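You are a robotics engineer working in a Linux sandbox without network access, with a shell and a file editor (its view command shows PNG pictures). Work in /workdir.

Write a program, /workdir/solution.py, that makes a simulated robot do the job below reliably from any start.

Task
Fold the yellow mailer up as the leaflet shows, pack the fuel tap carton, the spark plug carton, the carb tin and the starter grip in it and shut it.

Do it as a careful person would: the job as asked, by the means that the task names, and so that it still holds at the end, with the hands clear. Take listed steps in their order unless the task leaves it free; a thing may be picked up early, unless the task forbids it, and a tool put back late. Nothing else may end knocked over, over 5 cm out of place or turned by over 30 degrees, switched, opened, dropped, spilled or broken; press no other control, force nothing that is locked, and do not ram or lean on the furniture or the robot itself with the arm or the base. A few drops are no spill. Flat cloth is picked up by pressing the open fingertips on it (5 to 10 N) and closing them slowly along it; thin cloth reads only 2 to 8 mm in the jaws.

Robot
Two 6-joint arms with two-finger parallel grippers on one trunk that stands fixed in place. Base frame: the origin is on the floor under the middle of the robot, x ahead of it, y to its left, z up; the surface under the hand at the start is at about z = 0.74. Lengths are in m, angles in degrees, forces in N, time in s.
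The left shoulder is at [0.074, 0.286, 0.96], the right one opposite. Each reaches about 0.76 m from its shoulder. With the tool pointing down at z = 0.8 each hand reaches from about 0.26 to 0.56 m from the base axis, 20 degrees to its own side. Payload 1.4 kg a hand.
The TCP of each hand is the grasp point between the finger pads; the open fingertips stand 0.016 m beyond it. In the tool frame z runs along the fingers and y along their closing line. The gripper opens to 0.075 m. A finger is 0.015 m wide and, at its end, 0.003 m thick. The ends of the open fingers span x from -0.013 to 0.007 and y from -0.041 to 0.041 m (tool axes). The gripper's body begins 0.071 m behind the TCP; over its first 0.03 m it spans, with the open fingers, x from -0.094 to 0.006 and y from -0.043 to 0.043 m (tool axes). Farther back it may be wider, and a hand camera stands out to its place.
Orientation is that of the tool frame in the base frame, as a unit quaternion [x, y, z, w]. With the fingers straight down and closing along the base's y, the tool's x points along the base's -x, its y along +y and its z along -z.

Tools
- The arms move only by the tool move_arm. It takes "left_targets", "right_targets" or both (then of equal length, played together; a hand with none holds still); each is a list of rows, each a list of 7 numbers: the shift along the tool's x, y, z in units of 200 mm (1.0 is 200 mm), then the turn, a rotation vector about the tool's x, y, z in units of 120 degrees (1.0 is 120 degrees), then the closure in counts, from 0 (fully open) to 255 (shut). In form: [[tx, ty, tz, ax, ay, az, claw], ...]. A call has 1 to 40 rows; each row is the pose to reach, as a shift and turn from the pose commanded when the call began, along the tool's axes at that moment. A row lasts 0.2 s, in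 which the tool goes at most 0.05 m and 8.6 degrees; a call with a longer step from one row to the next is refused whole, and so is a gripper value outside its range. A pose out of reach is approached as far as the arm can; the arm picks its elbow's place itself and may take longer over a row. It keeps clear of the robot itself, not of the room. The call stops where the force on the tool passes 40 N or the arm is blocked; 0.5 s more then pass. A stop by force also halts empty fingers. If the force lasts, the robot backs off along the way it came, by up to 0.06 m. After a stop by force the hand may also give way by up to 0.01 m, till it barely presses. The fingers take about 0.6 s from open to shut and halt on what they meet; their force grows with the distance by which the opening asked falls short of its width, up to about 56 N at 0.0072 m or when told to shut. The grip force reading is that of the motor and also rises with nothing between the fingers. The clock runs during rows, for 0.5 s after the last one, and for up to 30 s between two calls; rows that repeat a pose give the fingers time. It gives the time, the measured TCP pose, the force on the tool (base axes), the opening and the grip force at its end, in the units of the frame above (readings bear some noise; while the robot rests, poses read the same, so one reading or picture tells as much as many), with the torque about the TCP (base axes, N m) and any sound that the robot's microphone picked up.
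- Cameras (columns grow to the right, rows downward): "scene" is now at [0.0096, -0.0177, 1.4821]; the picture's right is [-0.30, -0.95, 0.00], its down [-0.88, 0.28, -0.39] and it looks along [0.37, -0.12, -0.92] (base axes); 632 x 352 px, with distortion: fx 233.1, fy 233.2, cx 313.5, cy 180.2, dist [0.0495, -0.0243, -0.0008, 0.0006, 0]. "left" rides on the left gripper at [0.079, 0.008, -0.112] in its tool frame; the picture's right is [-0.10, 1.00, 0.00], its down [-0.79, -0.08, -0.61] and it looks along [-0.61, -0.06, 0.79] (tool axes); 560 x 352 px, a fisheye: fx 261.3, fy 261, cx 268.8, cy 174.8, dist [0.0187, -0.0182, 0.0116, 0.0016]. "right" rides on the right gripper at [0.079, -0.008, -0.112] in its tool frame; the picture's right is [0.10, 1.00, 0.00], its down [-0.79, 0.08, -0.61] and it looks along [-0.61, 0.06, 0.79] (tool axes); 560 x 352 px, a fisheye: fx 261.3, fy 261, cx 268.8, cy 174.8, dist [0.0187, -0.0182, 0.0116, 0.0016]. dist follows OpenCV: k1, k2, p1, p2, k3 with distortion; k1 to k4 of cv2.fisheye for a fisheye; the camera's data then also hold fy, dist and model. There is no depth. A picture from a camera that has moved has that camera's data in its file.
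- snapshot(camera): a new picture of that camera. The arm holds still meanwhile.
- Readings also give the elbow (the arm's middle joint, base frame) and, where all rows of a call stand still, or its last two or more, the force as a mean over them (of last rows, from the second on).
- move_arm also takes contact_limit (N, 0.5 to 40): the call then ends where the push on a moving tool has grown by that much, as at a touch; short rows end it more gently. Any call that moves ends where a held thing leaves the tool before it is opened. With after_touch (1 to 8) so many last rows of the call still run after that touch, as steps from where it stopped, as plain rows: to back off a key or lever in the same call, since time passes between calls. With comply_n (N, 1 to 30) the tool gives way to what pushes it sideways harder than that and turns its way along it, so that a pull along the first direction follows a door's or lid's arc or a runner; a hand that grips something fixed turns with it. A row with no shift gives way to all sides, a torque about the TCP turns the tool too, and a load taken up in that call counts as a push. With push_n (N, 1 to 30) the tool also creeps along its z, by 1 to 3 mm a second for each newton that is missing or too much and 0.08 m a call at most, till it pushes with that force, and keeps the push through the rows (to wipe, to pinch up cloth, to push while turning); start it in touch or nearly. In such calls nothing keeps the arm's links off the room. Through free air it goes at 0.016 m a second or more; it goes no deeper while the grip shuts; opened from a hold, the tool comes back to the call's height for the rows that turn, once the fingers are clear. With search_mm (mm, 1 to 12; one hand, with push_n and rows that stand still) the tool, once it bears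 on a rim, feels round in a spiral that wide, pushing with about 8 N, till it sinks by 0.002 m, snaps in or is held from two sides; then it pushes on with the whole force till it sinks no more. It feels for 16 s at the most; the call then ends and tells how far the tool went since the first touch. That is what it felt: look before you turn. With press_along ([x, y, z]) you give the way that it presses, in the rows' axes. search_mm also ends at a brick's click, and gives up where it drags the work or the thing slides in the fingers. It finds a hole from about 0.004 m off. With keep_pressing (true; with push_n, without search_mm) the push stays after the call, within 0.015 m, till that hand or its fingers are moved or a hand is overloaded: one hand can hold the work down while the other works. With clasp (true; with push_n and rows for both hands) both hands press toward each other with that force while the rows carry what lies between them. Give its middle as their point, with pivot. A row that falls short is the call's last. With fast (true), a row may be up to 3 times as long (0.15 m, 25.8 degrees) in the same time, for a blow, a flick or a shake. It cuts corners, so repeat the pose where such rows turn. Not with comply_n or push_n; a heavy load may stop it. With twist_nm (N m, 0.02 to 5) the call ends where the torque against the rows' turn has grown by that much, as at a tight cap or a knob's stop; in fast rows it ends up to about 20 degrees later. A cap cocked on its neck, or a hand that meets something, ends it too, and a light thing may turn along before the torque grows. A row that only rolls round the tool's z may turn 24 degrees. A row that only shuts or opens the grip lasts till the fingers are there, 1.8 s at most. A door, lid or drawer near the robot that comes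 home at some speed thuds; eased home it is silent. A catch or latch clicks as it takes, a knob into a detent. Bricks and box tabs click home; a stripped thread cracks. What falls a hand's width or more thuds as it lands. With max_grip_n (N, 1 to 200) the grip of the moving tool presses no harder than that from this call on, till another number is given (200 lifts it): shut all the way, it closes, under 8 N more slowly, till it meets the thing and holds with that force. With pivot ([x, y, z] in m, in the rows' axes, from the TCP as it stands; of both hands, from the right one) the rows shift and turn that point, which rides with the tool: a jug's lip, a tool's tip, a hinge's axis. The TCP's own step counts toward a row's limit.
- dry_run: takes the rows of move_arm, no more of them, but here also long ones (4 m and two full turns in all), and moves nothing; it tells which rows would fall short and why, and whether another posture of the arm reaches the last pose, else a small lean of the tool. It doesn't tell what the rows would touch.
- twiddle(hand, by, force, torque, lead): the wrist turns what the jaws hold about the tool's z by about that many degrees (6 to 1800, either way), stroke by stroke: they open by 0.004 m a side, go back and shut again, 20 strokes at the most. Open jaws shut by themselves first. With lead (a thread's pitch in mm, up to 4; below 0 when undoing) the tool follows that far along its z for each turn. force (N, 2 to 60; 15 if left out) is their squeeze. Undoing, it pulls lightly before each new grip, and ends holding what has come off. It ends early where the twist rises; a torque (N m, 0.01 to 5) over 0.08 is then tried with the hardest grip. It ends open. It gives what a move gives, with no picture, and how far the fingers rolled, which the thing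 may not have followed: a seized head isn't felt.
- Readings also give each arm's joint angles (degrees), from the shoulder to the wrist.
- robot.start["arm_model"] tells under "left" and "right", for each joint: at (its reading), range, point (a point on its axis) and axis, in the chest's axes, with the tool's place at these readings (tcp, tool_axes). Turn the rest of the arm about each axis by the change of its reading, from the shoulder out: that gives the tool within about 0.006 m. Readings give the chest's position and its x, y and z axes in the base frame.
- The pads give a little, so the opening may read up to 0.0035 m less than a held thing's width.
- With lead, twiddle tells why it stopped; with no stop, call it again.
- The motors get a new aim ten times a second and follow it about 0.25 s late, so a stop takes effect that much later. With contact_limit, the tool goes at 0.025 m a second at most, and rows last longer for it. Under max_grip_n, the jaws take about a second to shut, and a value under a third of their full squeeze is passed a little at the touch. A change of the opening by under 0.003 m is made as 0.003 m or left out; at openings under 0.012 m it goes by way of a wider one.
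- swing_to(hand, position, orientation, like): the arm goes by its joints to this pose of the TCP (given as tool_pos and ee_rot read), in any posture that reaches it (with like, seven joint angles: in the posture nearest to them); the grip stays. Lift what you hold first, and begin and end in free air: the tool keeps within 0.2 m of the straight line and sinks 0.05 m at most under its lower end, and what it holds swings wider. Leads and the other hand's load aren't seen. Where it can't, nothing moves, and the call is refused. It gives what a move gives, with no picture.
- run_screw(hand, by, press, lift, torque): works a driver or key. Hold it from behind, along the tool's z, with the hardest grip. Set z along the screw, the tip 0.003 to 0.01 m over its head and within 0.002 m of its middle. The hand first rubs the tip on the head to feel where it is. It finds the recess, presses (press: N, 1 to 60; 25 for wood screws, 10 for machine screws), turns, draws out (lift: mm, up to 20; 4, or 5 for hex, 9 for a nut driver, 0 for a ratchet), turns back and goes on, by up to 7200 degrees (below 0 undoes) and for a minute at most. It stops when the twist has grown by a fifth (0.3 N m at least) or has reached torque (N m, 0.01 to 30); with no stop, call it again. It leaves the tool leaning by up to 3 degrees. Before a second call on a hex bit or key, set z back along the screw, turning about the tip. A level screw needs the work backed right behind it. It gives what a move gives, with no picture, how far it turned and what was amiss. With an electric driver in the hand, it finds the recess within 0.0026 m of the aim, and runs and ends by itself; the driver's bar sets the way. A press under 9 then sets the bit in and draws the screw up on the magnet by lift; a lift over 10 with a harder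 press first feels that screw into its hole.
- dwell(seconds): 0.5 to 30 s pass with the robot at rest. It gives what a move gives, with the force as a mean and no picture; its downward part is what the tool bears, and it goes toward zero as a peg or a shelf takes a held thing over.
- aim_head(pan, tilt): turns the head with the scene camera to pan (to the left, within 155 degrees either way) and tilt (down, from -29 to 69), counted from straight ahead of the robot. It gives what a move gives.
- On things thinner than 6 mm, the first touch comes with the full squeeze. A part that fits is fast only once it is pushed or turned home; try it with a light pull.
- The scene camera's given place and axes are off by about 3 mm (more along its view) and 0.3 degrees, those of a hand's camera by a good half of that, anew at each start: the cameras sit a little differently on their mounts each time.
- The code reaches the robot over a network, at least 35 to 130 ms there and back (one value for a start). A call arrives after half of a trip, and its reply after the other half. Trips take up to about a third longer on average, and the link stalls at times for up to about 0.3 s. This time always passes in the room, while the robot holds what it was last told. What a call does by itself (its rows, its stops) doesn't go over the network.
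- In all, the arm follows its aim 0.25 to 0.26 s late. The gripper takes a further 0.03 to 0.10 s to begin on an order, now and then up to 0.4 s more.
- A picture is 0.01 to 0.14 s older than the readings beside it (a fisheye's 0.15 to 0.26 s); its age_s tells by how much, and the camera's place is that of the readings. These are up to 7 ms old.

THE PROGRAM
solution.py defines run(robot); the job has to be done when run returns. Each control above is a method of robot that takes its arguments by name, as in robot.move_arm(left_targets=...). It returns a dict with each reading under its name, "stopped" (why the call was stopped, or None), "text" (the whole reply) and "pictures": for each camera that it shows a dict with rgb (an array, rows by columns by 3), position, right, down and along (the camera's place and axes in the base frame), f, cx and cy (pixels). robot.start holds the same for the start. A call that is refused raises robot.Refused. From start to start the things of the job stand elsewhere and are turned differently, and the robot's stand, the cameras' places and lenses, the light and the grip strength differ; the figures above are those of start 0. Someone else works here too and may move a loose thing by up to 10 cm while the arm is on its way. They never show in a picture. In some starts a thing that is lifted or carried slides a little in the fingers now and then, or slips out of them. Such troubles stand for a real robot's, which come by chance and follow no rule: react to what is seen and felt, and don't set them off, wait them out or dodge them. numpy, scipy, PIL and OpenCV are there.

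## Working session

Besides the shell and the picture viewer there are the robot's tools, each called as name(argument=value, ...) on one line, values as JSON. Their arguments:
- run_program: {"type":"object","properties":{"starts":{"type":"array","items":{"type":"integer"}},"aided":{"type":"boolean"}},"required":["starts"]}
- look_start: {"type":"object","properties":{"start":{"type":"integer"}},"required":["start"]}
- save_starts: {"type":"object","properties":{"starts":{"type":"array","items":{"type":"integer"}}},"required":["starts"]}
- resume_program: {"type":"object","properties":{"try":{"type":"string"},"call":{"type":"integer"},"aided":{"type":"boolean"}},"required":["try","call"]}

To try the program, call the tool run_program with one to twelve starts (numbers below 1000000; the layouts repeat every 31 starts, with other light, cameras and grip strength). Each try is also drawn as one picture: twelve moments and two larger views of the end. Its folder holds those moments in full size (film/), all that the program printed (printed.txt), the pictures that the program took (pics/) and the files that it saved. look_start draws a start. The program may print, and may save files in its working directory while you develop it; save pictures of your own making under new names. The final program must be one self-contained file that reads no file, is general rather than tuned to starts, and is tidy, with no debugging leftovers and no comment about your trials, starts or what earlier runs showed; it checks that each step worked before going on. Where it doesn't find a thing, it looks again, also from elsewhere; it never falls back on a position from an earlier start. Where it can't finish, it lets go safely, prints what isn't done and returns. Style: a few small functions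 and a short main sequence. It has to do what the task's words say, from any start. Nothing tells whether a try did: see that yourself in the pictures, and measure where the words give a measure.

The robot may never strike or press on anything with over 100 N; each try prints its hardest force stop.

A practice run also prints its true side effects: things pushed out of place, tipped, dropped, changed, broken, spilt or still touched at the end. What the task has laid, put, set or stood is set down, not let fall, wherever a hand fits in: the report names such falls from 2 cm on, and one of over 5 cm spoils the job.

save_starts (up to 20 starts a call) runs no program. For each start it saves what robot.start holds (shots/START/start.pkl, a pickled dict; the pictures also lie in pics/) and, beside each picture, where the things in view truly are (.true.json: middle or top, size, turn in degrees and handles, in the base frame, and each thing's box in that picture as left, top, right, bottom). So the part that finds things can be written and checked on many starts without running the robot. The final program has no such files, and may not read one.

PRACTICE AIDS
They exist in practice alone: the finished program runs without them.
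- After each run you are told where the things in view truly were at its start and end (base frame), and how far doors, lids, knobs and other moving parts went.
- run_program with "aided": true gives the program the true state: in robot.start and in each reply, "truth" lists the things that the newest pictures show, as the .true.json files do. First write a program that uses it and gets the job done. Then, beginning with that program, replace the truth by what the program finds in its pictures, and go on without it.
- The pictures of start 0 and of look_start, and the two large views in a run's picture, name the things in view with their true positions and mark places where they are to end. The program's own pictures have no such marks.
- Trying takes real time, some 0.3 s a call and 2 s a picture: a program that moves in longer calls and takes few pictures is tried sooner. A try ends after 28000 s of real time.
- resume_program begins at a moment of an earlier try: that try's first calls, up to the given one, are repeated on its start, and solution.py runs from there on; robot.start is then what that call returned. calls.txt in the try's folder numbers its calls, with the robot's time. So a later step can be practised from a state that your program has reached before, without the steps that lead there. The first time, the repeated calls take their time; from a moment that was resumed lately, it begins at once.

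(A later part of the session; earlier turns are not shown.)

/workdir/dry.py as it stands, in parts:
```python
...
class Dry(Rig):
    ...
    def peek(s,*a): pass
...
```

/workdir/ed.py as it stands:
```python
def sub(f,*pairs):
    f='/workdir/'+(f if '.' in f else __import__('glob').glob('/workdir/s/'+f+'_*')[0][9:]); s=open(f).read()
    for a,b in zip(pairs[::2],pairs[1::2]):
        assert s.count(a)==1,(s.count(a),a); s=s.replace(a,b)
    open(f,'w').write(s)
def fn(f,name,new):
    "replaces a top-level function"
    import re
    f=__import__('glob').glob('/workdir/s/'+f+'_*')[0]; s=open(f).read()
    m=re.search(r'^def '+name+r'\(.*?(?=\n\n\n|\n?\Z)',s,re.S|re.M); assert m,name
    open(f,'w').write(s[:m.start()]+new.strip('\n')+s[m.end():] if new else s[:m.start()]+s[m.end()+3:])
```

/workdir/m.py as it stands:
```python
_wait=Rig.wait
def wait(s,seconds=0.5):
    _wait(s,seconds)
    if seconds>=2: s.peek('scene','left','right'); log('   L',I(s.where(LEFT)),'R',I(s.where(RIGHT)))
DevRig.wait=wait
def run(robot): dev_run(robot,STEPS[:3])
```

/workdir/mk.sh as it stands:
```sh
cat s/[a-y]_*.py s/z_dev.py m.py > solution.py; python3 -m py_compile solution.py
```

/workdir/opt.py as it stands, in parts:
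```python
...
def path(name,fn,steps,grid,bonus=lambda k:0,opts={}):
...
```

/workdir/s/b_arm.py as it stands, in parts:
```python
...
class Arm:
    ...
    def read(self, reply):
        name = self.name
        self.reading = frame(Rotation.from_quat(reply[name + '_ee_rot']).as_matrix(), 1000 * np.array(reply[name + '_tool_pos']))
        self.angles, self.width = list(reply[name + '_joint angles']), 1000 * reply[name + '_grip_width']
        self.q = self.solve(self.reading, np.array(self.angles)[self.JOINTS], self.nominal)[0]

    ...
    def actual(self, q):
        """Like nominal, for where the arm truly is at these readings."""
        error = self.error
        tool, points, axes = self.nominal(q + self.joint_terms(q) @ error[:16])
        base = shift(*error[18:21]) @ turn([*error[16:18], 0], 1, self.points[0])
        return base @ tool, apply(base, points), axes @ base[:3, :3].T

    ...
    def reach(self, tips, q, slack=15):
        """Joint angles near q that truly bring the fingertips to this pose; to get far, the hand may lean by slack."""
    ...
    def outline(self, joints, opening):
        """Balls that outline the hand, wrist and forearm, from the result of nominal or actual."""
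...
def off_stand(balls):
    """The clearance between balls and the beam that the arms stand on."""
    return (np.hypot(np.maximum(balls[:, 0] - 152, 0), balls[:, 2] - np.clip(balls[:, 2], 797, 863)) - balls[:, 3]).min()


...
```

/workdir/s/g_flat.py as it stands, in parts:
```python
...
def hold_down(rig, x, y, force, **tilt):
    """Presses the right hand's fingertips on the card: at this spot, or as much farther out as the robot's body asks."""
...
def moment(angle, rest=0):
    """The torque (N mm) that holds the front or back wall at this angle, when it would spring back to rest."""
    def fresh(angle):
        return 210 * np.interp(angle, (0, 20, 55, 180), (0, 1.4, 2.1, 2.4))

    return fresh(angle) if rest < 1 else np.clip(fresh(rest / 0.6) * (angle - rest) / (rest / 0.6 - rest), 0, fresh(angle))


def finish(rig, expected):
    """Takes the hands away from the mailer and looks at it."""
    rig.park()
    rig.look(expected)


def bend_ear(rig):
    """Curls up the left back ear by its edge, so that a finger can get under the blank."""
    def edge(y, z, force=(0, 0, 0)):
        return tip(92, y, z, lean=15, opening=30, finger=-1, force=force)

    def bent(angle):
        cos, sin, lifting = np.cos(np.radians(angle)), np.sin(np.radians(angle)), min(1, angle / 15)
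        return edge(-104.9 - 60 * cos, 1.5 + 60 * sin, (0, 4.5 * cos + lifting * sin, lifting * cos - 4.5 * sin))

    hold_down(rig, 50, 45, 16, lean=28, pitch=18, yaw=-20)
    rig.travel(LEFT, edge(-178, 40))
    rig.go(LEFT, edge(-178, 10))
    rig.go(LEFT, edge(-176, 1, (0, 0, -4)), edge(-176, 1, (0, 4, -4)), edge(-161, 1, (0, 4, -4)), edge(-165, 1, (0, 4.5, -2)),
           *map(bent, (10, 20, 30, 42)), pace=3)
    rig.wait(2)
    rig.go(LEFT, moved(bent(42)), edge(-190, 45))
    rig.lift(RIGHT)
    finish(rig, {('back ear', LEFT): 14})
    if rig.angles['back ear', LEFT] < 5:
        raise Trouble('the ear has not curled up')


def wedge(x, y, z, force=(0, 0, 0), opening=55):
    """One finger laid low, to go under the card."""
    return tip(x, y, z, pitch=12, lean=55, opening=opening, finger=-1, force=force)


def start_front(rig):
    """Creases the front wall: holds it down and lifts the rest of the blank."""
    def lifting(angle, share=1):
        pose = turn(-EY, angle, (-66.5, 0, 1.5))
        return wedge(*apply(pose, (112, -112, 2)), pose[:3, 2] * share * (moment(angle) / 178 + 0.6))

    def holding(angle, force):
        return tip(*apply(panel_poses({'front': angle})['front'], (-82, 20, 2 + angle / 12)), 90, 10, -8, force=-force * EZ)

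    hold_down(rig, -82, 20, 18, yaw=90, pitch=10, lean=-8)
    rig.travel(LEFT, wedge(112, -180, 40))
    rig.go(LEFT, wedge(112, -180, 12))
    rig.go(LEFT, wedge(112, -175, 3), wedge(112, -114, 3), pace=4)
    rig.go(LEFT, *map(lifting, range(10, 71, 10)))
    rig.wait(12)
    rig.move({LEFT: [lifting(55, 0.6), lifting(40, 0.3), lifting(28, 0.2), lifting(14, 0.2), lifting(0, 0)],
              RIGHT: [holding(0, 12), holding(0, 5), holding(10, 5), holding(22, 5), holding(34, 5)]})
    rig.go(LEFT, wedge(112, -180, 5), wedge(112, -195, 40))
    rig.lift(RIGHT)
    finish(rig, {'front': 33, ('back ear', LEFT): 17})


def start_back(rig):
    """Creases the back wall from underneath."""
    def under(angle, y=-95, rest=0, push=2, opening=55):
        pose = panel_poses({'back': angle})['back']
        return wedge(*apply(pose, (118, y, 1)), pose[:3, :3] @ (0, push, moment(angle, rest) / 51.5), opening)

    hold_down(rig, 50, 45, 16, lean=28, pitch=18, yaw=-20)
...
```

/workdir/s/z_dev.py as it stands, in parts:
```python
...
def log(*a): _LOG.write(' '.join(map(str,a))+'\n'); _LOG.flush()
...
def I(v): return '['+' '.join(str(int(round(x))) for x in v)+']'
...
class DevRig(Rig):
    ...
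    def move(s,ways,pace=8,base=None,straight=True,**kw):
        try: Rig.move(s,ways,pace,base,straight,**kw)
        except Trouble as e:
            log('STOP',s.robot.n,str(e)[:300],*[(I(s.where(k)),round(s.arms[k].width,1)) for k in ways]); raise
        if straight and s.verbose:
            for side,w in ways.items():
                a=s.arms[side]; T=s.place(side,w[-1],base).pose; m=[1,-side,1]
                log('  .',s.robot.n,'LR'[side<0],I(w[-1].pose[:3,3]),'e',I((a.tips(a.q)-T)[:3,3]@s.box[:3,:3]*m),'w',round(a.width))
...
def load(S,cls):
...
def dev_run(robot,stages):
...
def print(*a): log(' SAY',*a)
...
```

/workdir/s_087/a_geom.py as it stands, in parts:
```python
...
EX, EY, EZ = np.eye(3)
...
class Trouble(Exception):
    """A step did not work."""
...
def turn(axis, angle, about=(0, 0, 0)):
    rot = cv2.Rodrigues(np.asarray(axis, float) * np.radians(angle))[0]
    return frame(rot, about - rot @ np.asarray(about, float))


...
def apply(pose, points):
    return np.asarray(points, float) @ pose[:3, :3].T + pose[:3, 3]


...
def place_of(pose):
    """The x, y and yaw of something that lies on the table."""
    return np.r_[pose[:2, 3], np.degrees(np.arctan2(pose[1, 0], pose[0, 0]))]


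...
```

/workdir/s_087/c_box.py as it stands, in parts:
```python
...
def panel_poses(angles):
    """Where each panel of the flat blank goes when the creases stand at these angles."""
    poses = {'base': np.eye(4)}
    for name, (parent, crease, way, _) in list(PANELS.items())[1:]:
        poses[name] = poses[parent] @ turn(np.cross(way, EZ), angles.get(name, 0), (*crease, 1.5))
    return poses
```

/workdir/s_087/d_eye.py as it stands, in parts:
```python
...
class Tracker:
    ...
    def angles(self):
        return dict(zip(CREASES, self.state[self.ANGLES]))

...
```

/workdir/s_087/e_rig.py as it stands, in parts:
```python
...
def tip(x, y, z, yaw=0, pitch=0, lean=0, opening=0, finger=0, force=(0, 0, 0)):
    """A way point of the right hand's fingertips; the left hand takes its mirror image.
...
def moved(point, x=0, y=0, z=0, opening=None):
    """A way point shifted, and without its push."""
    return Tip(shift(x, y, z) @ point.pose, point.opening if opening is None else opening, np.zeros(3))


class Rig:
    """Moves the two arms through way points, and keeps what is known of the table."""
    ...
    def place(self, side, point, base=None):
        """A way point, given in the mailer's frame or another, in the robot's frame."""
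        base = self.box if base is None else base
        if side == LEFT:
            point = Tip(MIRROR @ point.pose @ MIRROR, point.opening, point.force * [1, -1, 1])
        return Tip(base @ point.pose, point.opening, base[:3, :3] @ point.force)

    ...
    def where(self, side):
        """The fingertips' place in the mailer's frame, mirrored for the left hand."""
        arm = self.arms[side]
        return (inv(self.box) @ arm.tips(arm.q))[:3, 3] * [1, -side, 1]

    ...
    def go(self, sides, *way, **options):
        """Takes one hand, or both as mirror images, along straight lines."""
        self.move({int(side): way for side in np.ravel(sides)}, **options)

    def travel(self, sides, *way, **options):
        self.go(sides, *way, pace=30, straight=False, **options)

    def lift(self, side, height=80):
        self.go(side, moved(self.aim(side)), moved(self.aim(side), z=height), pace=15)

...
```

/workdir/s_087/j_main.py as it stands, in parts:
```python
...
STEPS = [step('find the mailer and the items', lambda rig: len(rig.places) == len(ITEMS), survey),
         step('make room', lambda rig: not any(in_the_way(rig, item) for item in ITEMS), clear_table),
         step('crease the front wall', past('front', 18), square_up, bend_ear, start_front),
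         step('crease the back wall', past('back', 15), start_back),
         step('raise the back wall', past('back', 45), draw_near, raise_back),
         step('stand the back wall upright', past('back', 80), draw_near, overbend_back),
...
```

```bash
cd /workdir; cat dry.py ed.py; cat runs/090_start2039/log.txt | head -30 | cut -c1-140; grep -n "" runs/090_start2039/calls.txt | sed -n '120,135p' | cut -c1-150
```

```text
"dry.py RUN STATE_STAGE FROM TO [v] [code=..]: plays the stages without the robot and prints clearances"
import sys,pickle,glob,os
os.makedirs('/tmp/dry',exist_ok=True)
src=''.join(open(f).read() for f in sorted(glob.glob('s/*.py'))+['m.py'])
chk=open('chk.py').read(); chk=chk[chk.index('def hand'):chk.index('st=pickle')]
SS=[(d.split('/')[1],[s for s in pickle.load(open(d,'rb')) if s['stage']==int(sys.argv[2])]) for d in sorted(glob.glob(f'runs/{sys.argv[1]}*/st.pkl'))]
os.chdir('/tmp/dry'); exec(src+chk); del print
V='v' in sys.argv
class Fake:
    n=0
    def __getattr__(s,k): return lambda **kw:{}
class Dry(Rig):
    robot=Fake()
    def wait(s,*a): pass
    def look(s,e=(),**k): s.angles.update(dict(e))
    def peek(s,*a): pass
    def play(s,rows,**kw):
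        worst={}; near=np.array([999.,999,999,999])
        for i,row in enumerate(rows):
            if i%2 and i<len(rows)-1: continue
            O=[a.outline(a.actual(row.get(k,a.aim)[0]),row.get(k,a.aim)[2]) for k,a in s.arms.items()]; B=np.vstack(O)
            near=np.minimum(near,(apart(*O),off_stand(B),(s.clearance(B)-B[:,3]).min(),min(np.abs(row[k][0][:,None]-s.arms[k].range).min() for k in row)))
            for side,(q,f,op) in row.items() if V else ():
                P,kind=hand(op,6); P=apply(inv(s.box)@s.arms[side].actual(q)[0],P)
                B=s.arms[side].outline(s.arms[side].actual(q),op)[32:]; C=apply(inv(s.box),B[:,:3])
                for n,pose in panel_poses(s.angles).items():
                    d=pdist(apply(inv(pose),P),PANELS[n][3]); d2=(pdist(apply(inv(pose),C),PANELS[n][3])-B[:,3]).min()
                    v=(d.min(),kind[d.argmin()][0]) if d.min()<d2 else (d2,'w')
                    key='LR'[side<0]+':'+sh(n)
                    if v[0]<worst.get(key,(99,))[0]: worst[key]=(*v,i)
        for side,aim in rows[-1].items(): s.arms[side].set_aim(aim); s.arms[side].q=aim[0]; s.arms[side].width=max(aim[2],20)
        s.near=np.minimum(s.near,near)
        w=[f'{k}={v[0]:.0f}{v[1]}@{v[2]}' for k,v in sorted(worst.items(),key=lambda t:t[1][0]) if v[0]<(5 if v[1]=='f' else 12)]
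        if V and (w or near.min()<8): print(' ',*['LR'[k<0]+I(s.where(k)) for k in rows[-1]],len(rows),f'near{I(near)}' if near.min()<8 else '',*w)
def holds(*a): return True
def sight(rig,side,item,near): return rig.places[item]
for name,S in SS:
    if not S: continue
    rig=load(S[0],Dry); print('####',name,I(place_of(rig.box)))
    for a in sys.argv[5:]:
        if '=' in a: exec(a)
    for i,(goal,_,acts) in list(enumerate(STEPS))[int(sys.argv[3]):int(sys.argv[4])]:
        rig.near=np.full(4,999.)
        if V: print('==',i,goal)
        try: [f(rig,*a) for f,*a in acts]
        except Trouble as e: print(' ',i,goal,'TROUBLE',e); rig.holder=None; rig.park()
        if (rig.near<(15,15,15,4)).any(): print(' ',i,goal,'arms,stand,leaflet,limit',I(rig.near))
def sub(f,*pairs):
    f='/workdir/'+(f if '.' in f else __import__('glob').glob('/workdir/s/'+f+'_*')[0][9:]); s=open(f).read()
    for a,b in zip(pairs[::2],pairs[1::2]):
        assert s.count(a)==1,(s.count(a),a); s=s.replace(a,b)
    open(f,'w').write(s)
def fn(f,name,new):
    "replaces a top-level function"
    import re
    f=__import__('glob').glob('/workdir/s/'+f+'_*')[0]; s=open(f).read()
    m=re.search(r'^def '+name+r'\(.*?(?=\n\n\n|\n?\Z)',s,re.S|re.M); assert m,name
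    open(f,'w').write(s[:m.start()]+new.strip('\n')+s[m.end():] if new else s[:m.start()]+s[m.end()+3:])
 survey mis0.05
 survey mis0.06
 spot 54 fuel  0.75 [297 -422 78] err[-3 0 4]
 spot 54 carb  0.76 [378 -373 0] err[-5 1 65]
 spot 54 start 0.68 [528 182 156] err[0 -1 -3]
 spot 54 spark 0.72 [270 254 30] err[-1 0 3]
gauge [ 0.   3.2 -0.4]
 look0 c54 [288 -51 12] err[0 0 0] mis0.01
edge 176 work [418 50 0]
== 0 survey c55 t44
 spot 58 carb  0.88 [380 -376 0] err[2 3 65]
  . 60 R [2 0 5] e [0 0 2] w 75
  . 62 R [2 0 5] e [-1 0 0] w 47
  . 63 R [2 0 40] e [-2 0 -2] w 47
  . 65 R [2 0 19] e [1 -1 3] w 47
  . 66 R [2 0 5] e [0 -1 2] w 47
  . 67 R [2 0 5] e [0 -1 2] w 59
  . 68 R [2 0 100] e [-2 2 -2] w 59
 spot 70 carb  0.88 [449 -455 0] err[0 4 65]
 grasp (1, (0, 0, 0))
 spot 74 spark 0.86 [272 256 27] err[-1 0 0]
 grasp (1, (0, 0, 0))
  . 77 L [0 0 5] e [0 0 0] w 56
  . 79 L [0 0 5] e [-1 0 -1] w 24
  . 80 L [0 0 40] e [-2 -1 -2] w 24
  . 82 L [0 0 19] e [0 -1 1] w 24
  . 83 L [0 0 5] e [0 -2 1] w 24
  . 84 L [0 0 5] e [0 -1 1] w 36
  . 85 L [0 0 100] e [-1 0 -3] w 36
 spot 87 spark 0.86 [336 455 180] err[-1 1 1]
120:120 142.1 s move_arm
121:121 146.1 s move_arm
122:122 148.7 s move_arm
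123:123 149.7 s dwell
124:124 149.8 s snapshot
125:125 149.8 s snapshot
126:126 149.9 s snapshot
127:127 150.2 s dry_run
128:128 154.6 s move_arm
129:129 160.7 s move_arm
130:130 163.2 s move_arm
131:131 164.6 s move_arm
132:132 172.9 s move_arm
133:133 175.5 s dwell
134:134 176.6 s dwell
135:135 176.6 s snapshot
```

```bash
cd /workdir; cat > /tmp/lean.py <<'E'
import sys,pickle,glob,os
src=''.join(open(f).read() for f in sorted(glob.glob('/workdir/s/*.py')))
os.makedirs('/tmp/dry',exist_ok=True); os.chdir('/tmp/dry'); exec(src); del print
S=[s for s in pickle.load(open('/workdir/runs/090_start2023/st.pkl','rb')) if s['stage']==3][0]
rig=load(S,Rig); print(place_of(rig.box))
arm=rig.arms[LEFT]
for pitch in (12,5,0,-8):
  for lean in (55,60,64,68,72):
    o=[]
    for ang in (0,20,45,70):
        pose=turn(-EY,ang,(-66.5,0,1.5))
        p=rig.place(LEFT,tip(*apply(pose,(112,-100,2)),pitch=pitch,lean=lean,opening=55,finger=-1))
        try:
            q=arm.reach(p.pose,arm.MIDDLE*[0,1,1,1,1,0],0); B=arm.outline(arm.actual(q),55)
            o.append(f'z{(B[14:,2]-B[14:,3]).min()-740:.0f} st{off_stand(B):.0f} lim{np.abs(q[:,None]-arm.range).min():.0f}')
        except Trouble: o.append('--')
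    print(pitch,lean,o)
E
python3 /tmp/lean.py
```

```text
[338.7  -5.1   1.2]
12 55 ['z41 st156 lim39', 'z102 st147 lim39', 'z167 st133 lim40', 'z209 st127 lim41']
12 60 ['z33 st156 lim34', 'z94 st146 lim34', 'z159 st129 lim35', 'z200 st121 lim36']
12 64 ['z26 st156 lim30', 'z87 st145 lim30', 'z152 st125 lim31', 'z193 st115 lim32']
12 68 ['z18 st156 lim26', 'z79 st145 lim26', 'z144 st121 lim27', 'z186 st109 lim28']
12 72 ['z11 st156 lim23', 'z72 st145 lim23', 'z136 st118 lim24', 'z176 st103 lim25']
5 55 ['z42 st170 lim35', 'z103 st162 lim35', 'z168 st150 lim36', 'z209 st141 lim37']
5 60 ['z33 st170 lim30', 'z94 st161 lim30', 'z159 st145 lim31', 'z201 st133 lim32']
5 64 ['z26 st170 lim26', 'z87 st160 lim26', 'z152 st141 lim27', 'z194 st127 lim28']
5 68 ['z19 st170 lim22', 'z80 st159 lim22', 'z145 st137 lim23', 'z186 st120 lim24']
5 72 ['z11 st170 lim18', 'z72 st159 lim18', 'z137 st133 lim19', 'z179 st113 lim20']
0 55 ['z42 st182 lim34', 'z103 st174 lim34', 'z168 st162 lim34', 'z209 st151 lim35']
0 60 ['z33 st181 lim28', 'z94 st173 lim28', 'z159 st157 lim29', 'z201 st143 lim29']
0 64 ['z26 st181 lim24', 'z87 st171 lim24', 'z152 st152 lim25', 'z193 st136 lim25']
0 68 ['z19 st181 lim20', 'z80 st171 lim20', 'z145 st148 lim21', 'z186 st129 lim21']
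0 72 ['z11 st181 lim16', 'z72 st170 lim16', 'z137 st144 lim17', 'z179 st122 lim17']
-8 55 ['z41 st201 lim32', 'z102 st195 lim32', 'z167 st182 lim32', 'z208 st167 lim32']
-8 60 ['z32 st201 lim27', 'z93 st193 lim27', 'z158 st177 lim27', 'z200 st158 lim27']
-8 64 ['z25 st201 lim23', 'z86 st192 lim23', 'z151 st172 lim23', 'z193 st151 lim23']
-8 68 ['z18 st201 lim19', 'z79 st191 lim19', 'z144 st168 lim19', 'z185 st144 lim19']
-8 72 ['z11 st201 lim15', 'z72 st190 lim15', 'z137 st164 lim15', 'z178 st137 lim15']
```

```bash
cd /workdir; grep -l "has not curled" runs/*/log.txt runs/*/printed.txt 2>/dev/null; echo; for d in runs/08[4-8]*; do [ -f $d/log.txt ] && echo $(basename $d) $(sed -n '/^== 1 /,/^== 3 /p' $d/log.txt | grep -E 'L \[92 -135|look.*(LBe|front)' | sed 's/.*mis0...//; s/.*e \[/e[/; s/ w 30//'); done
```

```text
runs/088_start66/log.txt
runs/090_start2039/log.txt
runs/089_start2023/printed.txt

084_start0 e[-1 -6 -7] LBe=11/14 front=32/30 LBe=19/20 back=24/24 lid=-3 LBe=20/20
084_start10 e[1 -5 -4] LBe=13/14 front=30/29 LBe=26/25 back=23/23 lid=-1 LBe=26/25
084_start11 e[-1 -6 -7] LBe=12/13 front=29/29 LBe=37/34 back=24/25 lid=-2 LBe=37/34
084_start14 e[1 -5 -6] LBe=12/13 front=31/29 LBe=28/27 back=25/25 lid=-2 LBe=28/27
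084_start16 e[-1 -8 -6] LBe=11/13 front=33/31 LBe=17/18 back=23/23 lid=-1 LBe=19/20
084_start17 e[2 13 -3] w 31 LBe=6/6 front=22/26 LBe=40/38 back=24/24 lid=-0 LBe=40/38
084_start18 e[0 -4 -5] LBe=14/14 front=30/29 LBe=26/25 back=23/24 lid=-2 LBe=25/25
084_start19 e[1 -5 -7] LBe=13/14 front=29/29 LBe=20/21 back=24/25 lid=-2 LBe=21/21
084_start2 e[-1 -6 -6] LBe=12/14 front=32/30 LBe=21/22 back=25/24 lid=-3 LBe=21/22
084_start20 e[-1 -3 -4] LBe=14/15 front=29/28 LBe=35/33 back=24/24 lid=-1 LBe=34/33
084_start4 e[0 -3 -6] LBe=12/14 front=30/29 LBe=34/32 back=25/24 lid=-3 LBe=34/32
084_start6 e[0 -6 -7] LBe=13/14 front=30/29 LBe=28/27 back=25/24 lid=-2 LBe=29/27
085_start52 e[0 -5 -6] LBe=12/13 front=30/29 LBe=36/34 back=24/24 lid=-1 LBe=35/34
085_start53 e[-1 -5 -6] w 31 LBe=12/14 front=30/28 LBe=37/35 back=24/24 lid=-2 LBe=36/35
085_start54 e[-1 -7 -8] w 31 LBe=10/12 front=29/29 LBe=24/23 back=24/24 lid=-2 LBe=23/23
085_start55 e[-1 -4 -6] LBe=13/14 front=30/29 LBe=37/35 back=26/25 lid=-3 LBe=38/35
085_start56 e[-1 -6 -6] w 31 LBe=12/13 front=29/28 LBe=27/26 back=24/24 lid=-2 LBe=26/26
085_start57 e[0 -7 -7] LBe=11/13 front=32/31 LBe=19/19 back=25/24 lid=-3 LBe=20/20
085_start58 e[0 -5 -6] LBe=13/14 front=28/28 LBe=26/24 back=24/23 lid=-2 LBe=26/24
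085_start59 e[1 -6 -7] LBe=11/13 front=29/29 LBe=20/20 back=24/24 lid=-2 LBe=20/21
085_start60 e[0 -4 -7] LBe=12/14 front=29/29 LBe=29/28 back=24/25 lid=-1 LBe=28/28
085_start61 e[-1 -3 -4] LBe=14/16 front=30/29 LBe=28/27 back=25/24 lid=-3 LBe=27/27
086_start54
088_start62 e[0 -3 -5] LBe=13/14 front=30/28 LBe=30/29 back=26/24 lid=-4 LBe=30/29
088_start63 e[-2 -5 -7] LBe=12/14 front=31/29 LBe=28/28 back=23/23 lid=-2 LBe=27/28
088_start65 e[0 -4 -6] LBe=12/14 front=29/28 LBe=30/29 back=25/23 lid=-2 LBe=30/29
088_start66 e[1 15 -3] LBe=2/3 LBe=2/3 e[-1 0 -5] LBe=16/18 front=30/29 LBe=37/35 back=24/23 lid=-2 LBe=37/35
088_start67 e[0 -6 -5] LBe=13/14 front=30/30 LBe=18/18 back=24/23 lid=-2 LBe=19/20
088_start79 e[0 -2 -4] w 31 LBe=14/16 front=30/29 LBe=31/30 back=25/24 lid=-2 LBe=30/30
088_start86 e[1 -4 -5] LBe=12/15 front=30/28 LBe=28/27 back=24/24 lid=-2 LBe=29/27
088_start87 e[0 -6 -6] LBe=11/13 front=29/28 LBe=24/24 back=25/24 lid=-3 LBe=25/24
```

```bash
cd /workdir; cp -r s s_089; cat > /tmp/e.py <<'E'
import sys; sys.path.insert(0,'/workdir')
from ed import *
fn('g','bend_ear','''
def bend_ear(rig, push):
    """Lifts the left back ear by its edge, pushing on that with this force."""
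    def edge(y, z, force=(0, 0, 0)):
        return tip(92, y, z, lean=15, opening=30, finger=-1, force=force)

    def bent(angle):
        cos, sin, lifting = np.cos(np.radians(angle)), np.sin(np.radians(angle)), min(1, angle / 15)
        return edge(-104.9 - 60 * cos, 1.5 + 60 * sin, (0, push * cos + lifting * sin, lifting * cos - push * sin))

    hold_down(rig, 50, 45, 16, lean=28, pitch=18, yaw=-20)
    rig.travel(LEFT, edge(-178, 40))
    rig.go(LEFT, edge(-178, 10))
    rig.go(LEFT, edge(-176, 1, (0, 0, -4)), edge(-176, 1, (0, 4, -4)), edge(-161, 1, (0, push - 0.5, -4)), edge(-165, 1, (0, push, -2)),
           *map(bent, (10, 20, 30, 42)), pace=3)
    rig.wait(2)
    rig.go(LEFT, moved(bent(42)), edge(-190, 45))
    rig.lift(RIGHT)
    finish(rig, {('back ear', LEFT): 14})


def curl_ear(rig):
    """Curls up the left back ear, so that a finger can get under the blank."""
    for push in (4.5, 5.7, 6.5):
        if rig.angles['back ear', LEFT] < 9:
            bend_ear(rig, push)
    if rig.angles['back ear', LEFT] < 5:
        raise Trouble('the ear has not curled up')
''')
sub('g','''def wedge(x, y, z, force=(0, 0, 0), opening=55):''','''def wedge(x, y, z, force=(0, 0, 0), opening=55, lean=55):''',
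'pitch=12, lean=55, opening=opening, finger=-1','pitch=12, lean=lean, opening=opening, finger=-1')
fn('g','start_front','''
def start_front(rig):
    """Creases the front wall: holds it down and lifts the rest of the blank."""
    def under(y, z):
        return wedge(112, y + DY, z, lean=65)

    def lifting(angle, share=1, y=-96):
        pose = turn(-EY, angle, (-66.5, 0, 1.5))
        return wedge(*apply(pose, (112, y + DY, 2)), pose[:3, 2] * share * (moment(angle) / 178 + 0.6), lean=65)

    def holding(angle, force):
        return tip(*apply(panel_poses({'front': angle})['front'], (-82, 20, 2 + angle / 12)), 90, 10, -8, force=-force * EZ)

    hold_down(rig, -82, 20, 18, yaw=90, pitch=10, lean=-8)
    rig.travel(LEFT, under(-180, 40))
    rig.go(LEFT, under(-180, 12))
    rig.go(LEFT, under(-175, 3), under(-112, 3), under(-94, 4), pace=4)
    rig.wait(2)
    rig.go(LEFT, *map(lifting, range(10, 21, 10)))
    rig.wait(2)
    rig.go(LEFT, *map(lifting, range(30, 71, 10)))
    rig.wait(12)
    rig.move({LEFT: [lifting(55, 0.6), lifting(40, 0.3), lifting(28, 0.2), lifting(14, 0.2), lifting(0, 0)],
              RIGHT: [holding(0, 12), holding(0, 5), holding(10, 5), holding(22, 5), holding(34, 5)]})
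    rig.go(LEFT, under(-180, 5), under(-195, 40))
    rig.lift(RIGHT)
    finish(rig, {'front': 33, ('back ear', LEFT): 17})
''')
sub('j','square_up, bend_ear, start_front','square_up, curl_ear, start_front')
E
python3 /tmp/e.py; cat > m.py <<'E'
DY=0
_wait=Rig.wait
def wait(s,seconds=0.5):
    _wait(s,seconds)
    if seconds>=2: s.peek('scene','left','right'); log('   L',I(s.where(LEFT)),'R',I(s.where(RIGHT)))
DevRig.wait=wait
def run(robot): dev_run(robot,STEPS[:4])
E
sh mk.sh; python3 dry.py 090_start2023 2 2 4 v
```

```text
#### 090_start2023 [307 -50 36]
== 2 crease the front wall
  L[98 -132 3] R[0 -200 3] 19  R:Ri=4f@12 L:LBe=5f@12
  L[215 -69 3] R[-55 -147 3] 27  R:Rt=4f@16 L:Lw=4f@12 R:Ri=4f@14 R:Ro=4f@18 L:lid=4f@20 L:LBe=4f@8
  L[215 -69 60] R[-55 -147 60] 17  L:lid=4f@0 R:Ro=4f@0Traceback (most recent call last):
  File "/workdir/dry.py", line 45, in <module>
    try: [f(rig,*a) for f,*a in acts]
          ~^^^^^^^^
  File "<string>", line 1060, in curl_ear
  File "<string>", line 1045, in bend_ear
  File "<string>", line 1017, in hold_down
  File "<string>", line 1017, in <genexpr>
  File "<string>", line 651, in can_go
KeyError: 'text'
```

```bash
cd /workdir; sed -i "s/def __getattr__(s,k): return lambda \*\*kw:{}/def __getattr__(s,k): return lambda **kw:{'text':''}/" dry.py; python3 dry.py 090_start2023 2 2 3 v | tail -12
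```

```text
== 2 crease the front wall
  L[98 -132 3] R[0 -200 3] 19  R:Ri=4f@12 L:LBe=5f@12
  L[215 -69 3] R[-55 -147 3] 27  R:Rt=4f@16 L:Lw=4f@12 R:Ri=4f@14 R:Ro=4f@18 L:lid=4f@20 L:LBe=4f@8
  L[215 -69 60] R[-55 -147 60] 17  L:lid=4f@0 R:Ro=4f@0
  R[50 45 2] 27  R:base=0f@14
  L[92 -135 46] 37  L:LBe=3f@16
  R[50 45 82] 11  R:base=0f@0
  R[-82 20 2] 29  R:front=3f@14
  L[112 -82 29] 24  L:LBe=-1f@23 L:back=-1f@22
  L[101 -84 88] 8  L:LBe=1f@0
  L[112 -84 27] R[-77 20 13] 29  L:LBe=-1f@28 L:back=-1f@28 R:front=3f@0
  L[112 -183 65] 16  L:LBe=-1f@4 L:back=2f@0
```

run_program(starts=[2039,2023,66,57], aided=true)

```text
start 2039: the program ran to its end; ended at 296 s after 196 calls; force stops 0; side effects: none; picture: runs/091_start2039/film.png
truly, at the start (base frame, m): yellow mailer middle [0.288, -0.054, 0.741], turned -78.0 degrees; fuel tap carton middle [0.296, -0.425, 0.751], turned -106.0 degrees; yellow mailer inside top [0.292, -0.053, 0.743], turned -78.0 degrees; spark plug carton middle [0.269, 0.253, 0.751], turned -153.0 degrees; carb tin middle [0.379, -0.378, 0.749], turned -65.0 degrees; starter grip middle [0.528, 0.183, 0.749], turned -21.0 degrees; yellow mailer right outer wall middle [0.316, -0.191, 0.741], turned to 0.0 degrees (shut 90.0, open 0.0); yellow mailer right wall top middle [0.323, -0.225, 0.741], turned to 0.0 degrees (shut 90.0, open 0.0); yellow mailer left outer wall middle [0.259, 0.083, 0.741], turned to 0.0 degrees (shut 90.0, open 0.0); yellow mailer right inner wall middle [0.33, -0.259, 0.741], turned to 0.0 degrees (shut 90.0, open 0.0); yellow mailer left wall top middle [0.252, 0.117, 0.741], turned to 0.0 degrees (shut 90.0, open 0.0); yellow mailer right back ear middle [0.41, -0.166, 0.741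], turned to 0.0 degrees (shut 90.0, open 0.0); yellow mailer left back ear middle [0.355, 0.098, 0.741], turned to 0.0 degrees (shut 90.0, open 0.0); yellow mailer left front ear middle [0.166, 0.058, 0.741], turned to -0.0 degrees (shut 90.0, open 0.0); yellow mailer left inner wall middle [0.245, 0.151, 0.741], turned to 0.0 degrees (shut 90.0, open 0.0); yellow mailer right front ear middle [0.22, -0.206, 0.741], turned to -0.0 degrees (shut 90.0, open 0.0)
truly, at the end (base frame, m): yellow mailer middle [0.344, -0.006, 0.742], turned -90.0 degrees; fuel tap carton middle [0.296, -0.425, 0.751], turned -106.0 degrees; yellow mailer inside top [0.348, -0.006, 0.743], turned -90.0 degrees; spark plug carton middle [0.332, 0.454, 0.751], turned 180.0 degrees; carb tin middle [0.45, -0.458, 0.749], turned -65.0 degrees; starter grip middle [0.446, 0.453, 0.749], turned 0.0 degrees; yellow mailer right inner wall middle [0.345, -0.215, 0.742], turned to 0.1 degrees (shut 90.0, open 0.0); yellow mailer left inner wall middle [0.343, 0.203, 0.742], turned to 0.1 degrees (shut 90.0, open 0.0); yellow mailer right wall top middle [0.345, -0.181, 0.742], turned to -0.1 degrees (shut 90.0, open 0.0); yellow mailer left wall top middle [0.343, 0.169, 0.742], turned to -0.1 degrees (shut 90.0, open 0.0); yellow mailer right outer wall middle [0.345, -0.146, 0.742], turned to 0.5 degrees (shut 90.0, open 0.0); yellow mailer left outer wall middle [0.343, 0.134, 0.742], turned to 0.5 degrees (shut 90.0, open 0.0); yellow mailer left back ear middle [0.433, 0.128, 0.764], turned to 19.9 degrees (shut 90.0, open 0.0); yellow mailer right back ear middle [0.439, -0.14, 0.754], turned to 0.0 degrees (shut 90.0, open 0.0); yellow mailer left front ear middle [0.251, 0.129, 0.758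], turned to 0.1 degrees (shut 90.0, open 0.0); yellow mailer right front ear middle [0.253, -0.141, 0.758], turned to 0.0 degrees (shut 90.0, open 0.0)
truly, parts that move: yellow mailer right outer wall turns from 90 (shut) to 0 (open) degrees: 0 at the start, 0 to 1.3 on the way, 0.5 at the end; yellow mailer right wall top turns from 90 (shut) to 0 (open) degrees: 0 at the start, -0.1 to 0 on the way, -0.1 at the end; yellow mailer left outer wall turns from 90 (shut) to 0 (open) degrees: 0 at the start, 0 to 1.3 on the way, 0.5 at the end; yellow mailer right inner wall turns from 90 (shut) to 0 (open) degrees: 0 at the start, 0 to 0.1 on the way, 0.1 at the end; yellow mailer left wall top turns from 90 (shut) to 0 (open) degrees: 0 at the start, -0.1 to 0 on the way, -0.1 at the end; yellow mailer right back ear turns from 90 (shut) to 0 (open) degrees: 0 at the start, 0 to 0 on the way, 0 at the end; yellow mailer left back ear turns from 90 (shut) to 0 (open) degrees: 0 at the start, 0 to 38.4 on the way, 19.9 at the end; yellow mailer left front ear turns from 90 (shut) to 0 (open) degrees: -0 at the start, -0 to 0.1 on the way, 0.1 at the end

start 2023: the program ran to its end; ended at 334 s after 212 calls; force stops 0; side effects: none; picture: runs/091_start2023/film.png
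truly, at the start (base frame, m): yellow mailer middle [0.305, -0.052, 0.741], turned -54.0 degrees; fuel tap carton middle [0.263, -0.38, 0.751], turned 35.0 degrees; yellow mailer inside top [0.308, -0.049, 0.743], turned -54.0 degrees; spark plug carton middle [0.424, 0.266, 0.751], turned -131.0 degrees; carb tin middle [0.464, -0.354, 0.749], turned -40.0 degrees; starter grip middle [0.234, 0.219, 0.749], turned 151.0 degrees; yellow mailer left outer wall middle [0.223, 0.062, 0.741], turned to 0.0 degrees (shut 90.0, open 0.0); yellow mailer left back ear middle [0.304, 0.114, 0.741], turned to 0.0 degrees (shut 90.0, open 0.0); yellow mailer left wall top middle [0.202, 0.09, 0.741], turned to 0.0 degrees (shut 90.0, open 0.0); yellow mailer left inner wall middle [0.182, 0.118, 0.741], turned to 0.0 degrees (shut 90.0, open 0.0); yellow mailer back wall middle [0.385, 0.006, 0.741], turned to -0.0 degrees (shut 90.0, open 0.0); yellow mailer left front ear middle [0.148, 0.001, 0.741], turned to -0.0 degrees (shut 90.0, open 0.0); yellow mailer right front ear middle [0.306, -0.218, 0.741], turned to -0.0 degrees (shut 90.0, open 0.0); yellow mailer front wall middle [0.226, -0.109, 0.741], turned to 0.0 degrees (shut 90.0, open 0.0); yellow mailer left lid wing middle [0.393, 0.161, 0.741], turned to 0.0 degrees (shut 90.0, open 0.0); yellow mailer right outer wall middle [0.387, -0.165, 0.741], turned to 0.0 degrees (shut 90.0, open 0.0)
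truly, at the end (base frame, m): yellow mailer middle [0.336, -0.007, 0.742], turned -87.0 degrees; fuel tap carton middle [0.334, -0.458, 0.751], turned -1.0 degrees; yellow mailer inside top [0.34, -0.007, 0.743], turned -87.0 degrees; spark plug carton middle [0.331, 0.455, 0.751], turned -179.0 degrees; carb tin middle [0.447, -0.459, 0.749], turned -40.0 degrees; starter grip middle [0.449, 0.451, 0.749], turned 130.0 degrees; yellow mailer right inner wall middle [0.346, -0.216, 0.742], turned to 0.1 degrees (shut 90.0, open 0.0); yellow mailer left inner wall middle [0.327, 0.202, 0.742], turned to 0.1 degrees (shut 90.0, open 0.0); yellow mailer right wall top middle [0.345, -0.182, 0.742], turned to -0.1 degrees (shut 90.0, open 0.0); yellow mailer left wall top middle [0.328, 0.168, 0.742], turned to -0.2 degrees (shut 90.0, open 0.0); yellow mailer right outer wall middle [0.343, -0.147, 0.742], turned to 0.6 degrees (shut 90.0, open 0.0); yellow mailer left back ear middle [0.42, 0.13, 0.763], turned to 19.3 degrees (shut 90.0, open 0.0); yellow mailer left outer wall middle [0.33, 0.133, 0.742], turned to 0.1 degrees (shut 90.0, open 0.0); yellow mailer right front ear middle [0.251, -0.146, 0.757], turned to 0.0 degrees (shut 90.0, open 0.0); yellow mailer right back ear middle [0.436, -0.137, 0.754], turned to 0.0 degrees (shut 90.0, open 0.0); yellow mailer left front ear middle [0.238, 0.123, 0.757], turned to 0.0 degrees (shut 90.0, open 0.0)
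truly, parts that move: yellow mailer left outer wall turns from 90 (shut) to 0 (open) degrees: 0 at the start, 0 to 1.1 on the way, 0.1 at the end; yellow mailer left back ear turns from 90 (shut) to 0 (open) degrees: 0 at the start, 0 to 38.2 on the way, 19.3 at the end; yellow mailer left wall top turns from 90 (shut) to 0 (open) degrees: 0 at the start, -0.2 to 0 on the way, -0.2 at the end; yellow mailer left inner wall turns from 90 (shut) to 0 (open) degrees: 0 at the start, 0 to 0.2 on the way, 0.1 at the end; yellow mailer back wall turns from 90 (shut) to 0 (open) degrees: -0 at the start, -6.7 to 56.7 on the way, 25.1 at the end; yellow mailer left front ear turns from 90 (shut) to 0 (open) degrees: -0 at the start, -0 to -0 on the way, 0 at the end; yellow mailer right front ear turns from 90 (shut) to 0 (open) degrees: -0 at the start, -0 to -0 on the way, 0 at the end; yellow mailer front wall turns from 90 (shut) to 0 (open) degrees: 0 at the start, 0 to 72.3 on the way, 31.9 at the end

start 66: the program ran to its end; ended at 321 s after 213 calls; force stops 0; side effects: none; picture: runs/091_start66/film.png
truly, at the start (base frame, m): yellow mailer middle [0.318, -0.091, 0.741], turned -76.0 degrees; fuel tap carton middle [0.435, -0.378, 0.751], turned 57.0 degrees; yellow mailer inside top [0.321, -0.09, 0.743], turned -76.0 degrees; spark plug carton middle [0.305, 0.307, 0.751], turned 161.0 degrees; carb tin middle [0.197, -0.365, 0.749], turned 14.0 degrees; starter grip middle [0.457, 0.168, 0.749], turned 105.0 degrees; yellow mailer left outer wall middle [0.285, 0.045, 0.741], turned to 0.0 degrees (shut 90.0, open 0.0); yellow mailer left wall top middle [0.276, 0.079, 0.741], turned to 0.0 degrees (shut 90.0, open 0.0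); yellow mailer left inner wall middle [0.268, 0.113, 0.741], turned to 0.0 degrees (shut 90.0, open 0.0); yellow mailer left front ear middle [0.192, 0.018, 0.741], turned to -0.0 degrees (shut 90.0, open 0.0); yellow mailer right wall top middle [0.359, -0.261, 0.741], turned to 0.0 degrees (shut 90.0, open 0.0); yellow mailer right inner wall middle [0.367, -0.294, 0.741], turned to 0.0 degrees (shut 90.0, open 0.0); yellow mailer right outer wall middle [0.351, -0.227, 0.741], turned to 0.0 degrees (shut 90.0, open 0.0); yellow mailer left back ear middle [0.38, 0.063, 0.741], turned to 0.0 degrees (shut 90.0, open 0.0); yellow mailer right back ear middle [0.443, -0.199, 0.741], turned to 0.0 degrees (shut 90.0, open 0.0); yellow mailer right front ear middle [0.255, -0.245, 0.741], turned to -0.0 degrees (shut 90.0, open 0.0)
truly, at the end (base frame, m): yellow mailer middle [0.34, -0.01, 0.742], turned -89.0 degrees; fuel tap carton middle [0.332, -0.457, 0.751], turned 0.0 degrees; yellow mailer inside top [0.344, -0.01, 0.743], turned -89.0 degrees; spark plug carton middle [0.33, 0.45, 0.751], turned -179.0 degrees; carb tin middle [0.385, -0.457, 0.761], turned 12.0 degrees; starter grip middle [0.448, 0.449, 0.749], turned 180.0 degrees; yellow mailer right inner wall middle [0.342, -0.219, 0.743], turned to 0.1 degrees (shut 90.0, open 0.0); yellow mailer left inner wall middle [0.338, 0.2, 0.742], turned to 0.1 degrees (shut 90.0, open 0.0); yellow mailer right wall top middle [0.342, -0.184, 0.742], turned to -0.1 degrees (shut 90.0, open 0.0); yellow mailer left wall top middle [0.339, 0.165, 0.742], turned to -0.1 degrees (shut 90.0, open 0.0); yellow mailer right outer wall middle [0.342, -0.15, 0.742], turned to 0.6 degrees (shut 90.0, open 0.0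); yellow mailer left outer wall middle [0.339, 0.13, 0.742], turned to 0.1 degrees (shut 90.0, open 0.0); yellow mailer left back ear middle [0.429, 0.124, 0.763], turned to 18.8 degrees (shut 90.0, open 0.0); yellow mailer right front ear middle [0.249, -0.145, 0.758], turned to 0.0 degrees (shut 90.0, open 0.0); yellow mailer right back ear middle [0.436, -0.144, 0.754], turned to 0.0 degrees (shut 90.0, open 0.0); yellow mailer left front ear middle [0.247, 0.124, 0.758], turned to 0.0 degrees (shut 90.0, open 0.0)
truly, parts that move: yellow mailer left outer wall turns from 90 (shut) to 0 (open) degrees: 0 at the start, 0 to 1 on the way, 0.1 at the end; yellow mailer left wall top turns from 90 (shut) to 0 (open) degrees: 0 at the start, -0.2 to 0 on the way, -0.1 at the end; yellow mailer left inner wall turns from 90 (shut) to 0 (open) degrees: 0 at the start, 0 to 0.2 on the way, 0.1 at the end; yellow mailer left front ear turns from 90 (shut) to 0 (open) degrees: -0 at the start, -0 to -0 on the way, 0 at the end; yellow mailer right wall top turns from 90 (shut) to 0 (open) degrees: 0 at the start, -0.1 to 0 on the way, -0.1 at the end; yellow mailer right inner wall turns from 90 (shut) to 0 (open) degrees: 0 at the start, 0 to 0.1 on the way, 0.1 at the end; yellow mailer right outer wall turns from 90 (shut) to 0 (open) degrees: 0 at the start, 0 to 1 on the way, 0.6 at the end; yellow mailer left back ear turns from 90 (shut) to 0 (open) degrees: 0 at the start, 0 to 37.3 on the way, 18.8 at the end

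start 57: the program ran to its end; ended at 347 s after 222 calls; force stops 0; side effects: none; picture: runs/091_start57/film.png
truly, at the start (base frame, m): yellow mailer middle [0.282, -0.008, 0.741], turned -121.0 degrees; fuel tap carton middle [0.287, -0.351, 0.751], turned 138.0 degrees; yellow mailer inside top [0.285, -0.01, 0.743], turned -121.0 degrees; spark plug carton middle [0.34, 0.292, 0.751], turned -135.0 degrees; carb tin middle [0.423, -0.327, 0.749], turned 149.0 degrees; starter grip middle [0.558, 0.16, 0.749], turned -40.0 degrees; yellow mailer left outer wall middle [0.354, 0.112, 0.741], turned to 0.0 degrees (shut 90.0, open 0.0); yellow mailer left wall top middle [0.372, 0.141, 0.741], turned to 0.0 degrees (shut 90.0, open 0.0); yellow mailer left front ear middle [0.268, 0.157, 0.741], turned to -0.0 degrees (shut 90.0, open 0.0); yellow mailer left inner wall middle [0.389, 0.171, 0.741], turned to 0.0 degrees (shut 90.0, open 0.0); yellow mailer left back ear middle [0.434, 0.057, 0.741], turned to 0.0 degrees (shut 90.0, open 0.0); yellow mailer front wall middle [0.198, 0.042, 0.741], turned to 0.0 degrees (shut 90.0, open 0.0); yellow mailer back wall middle [0.366, -0.059, 0.741], turned to -0.0 degrees (shut 90.0, open 0.0); yellow mailer right back ear middle [0.295, -0.174, 0.741], turned to 0.0 degrees (shut 90.0, open 0.0); yellow mailer right outer wall middle [0.209, -0.128, 0.741], turned to 0.0 degrees (shut 90.0, open 0.0); yellow mailer right lid wing middle [0.387, -0.213, 0.741], turned to 0.0 degrees (shut 90.0, open 0.0)
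truly, at the end (base frame, m): yellow mailer middle [0.344, 0.004, 0.741], turned -92.0 degrees; fuel tap carton middle [0.336, -0.451, 0.751], turned -180.0 degrees; yellow mailer inside top [0.348, 0.004, 0.743], turned -92.0 degrees; spark plug carton middle [0.331, 0.458, 0.751], turned -180.0 degrees; carb tin middle [0.452, -0.449, 0.749], turned 149.0 degrees; starter grip middle [0.447, 0.459, 0.749], turned 0.0 degrees; yellow mailer left inner wall middle [0.35, 0.214, 0.742], turned to 0.1 degrees (shut 90.0, open 0.0); yellow mailer right inner wall middle [0.339, -0.205, 0.742], turned to 0.1 degrees (shut 90.0, open 0.0); yellow mailer left wall top middle [0.349, 0.179, 0.742], turned to -0.2 degrees (shut 90.0, open 0.0); yellow mailer right wall top middle [0.34, -0.17, 0.742], turned to -0.2 degrees (shut 90.0, open 0.0); yellow mailer left outer wall middle [0.348, 0.144, 0.742], turned to 0.5 degrees (shut 90.0, open 0.0); yellow mailer right outer wall middle [0.341, -0.135, 0.742], turned to 0.6 degrees (shut 90.0, open 0.0); yellow mailer left back ear middle [0.438, 0.135, 0.763], turned to 19.0 degrees (shut 90.0, open 0.0); yellow mailer left front ear middle [0.256, 0.142, 0.757], turned to 0.0 degrees (shut 90.0, open 0.0); yellow mailer right back ear middle [0.435, -0.133, 0.754], turned to 0.0 degrees (shut 90.0, open 0.0); yellow mailer right front ear middle [0.249, -0.128, 0.757], turned to 0.0 degrees (shut 90.0, open 0.0)
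truly, parts that move: yellow mailer left outer wall turns from 90 (shut) to 0 (open) degrees: 0 at the start, 0 to 1.4 on the way, 0.5 at the end; yellow mailer left wall top turns from 90 (shut) to 0 (open) degrees: 0 at the start, -0.2 to 0 on the way, -0.2 at the end; yellow mailer left front ear turns from 90 (shut) to 0 (open) degrees: -0 at the start, -0 to -0 on the way, 0 at the end; yellow mailer left inner wall turns from 90 (shut) to 0 (open) degrees: 0 at the start, 0 to 0.2 on the way, 0.1 at the end; yellow mailer left back ear turns from 90 (shut) to 0 (open) degrees: 0 at the start, 0 to 38.4 on the way, 19 at the end; yellow mailer front wall turns from 90 (shut) to 0 (open) degrees: 0 at the start, 0 to 72.3 on the way, 31.7 at the end; yellow mailer back wall turns from 90 (shut) to 0 (open) degrees: -0 at the start, -6.2 to 57.4 on the way, 25.4 at the end; yellow mailer right back ear turns from 90 (shut) to 0 (open) degrees: 0 at the start, -0.1 to 0 on the way, 0 at the end
```

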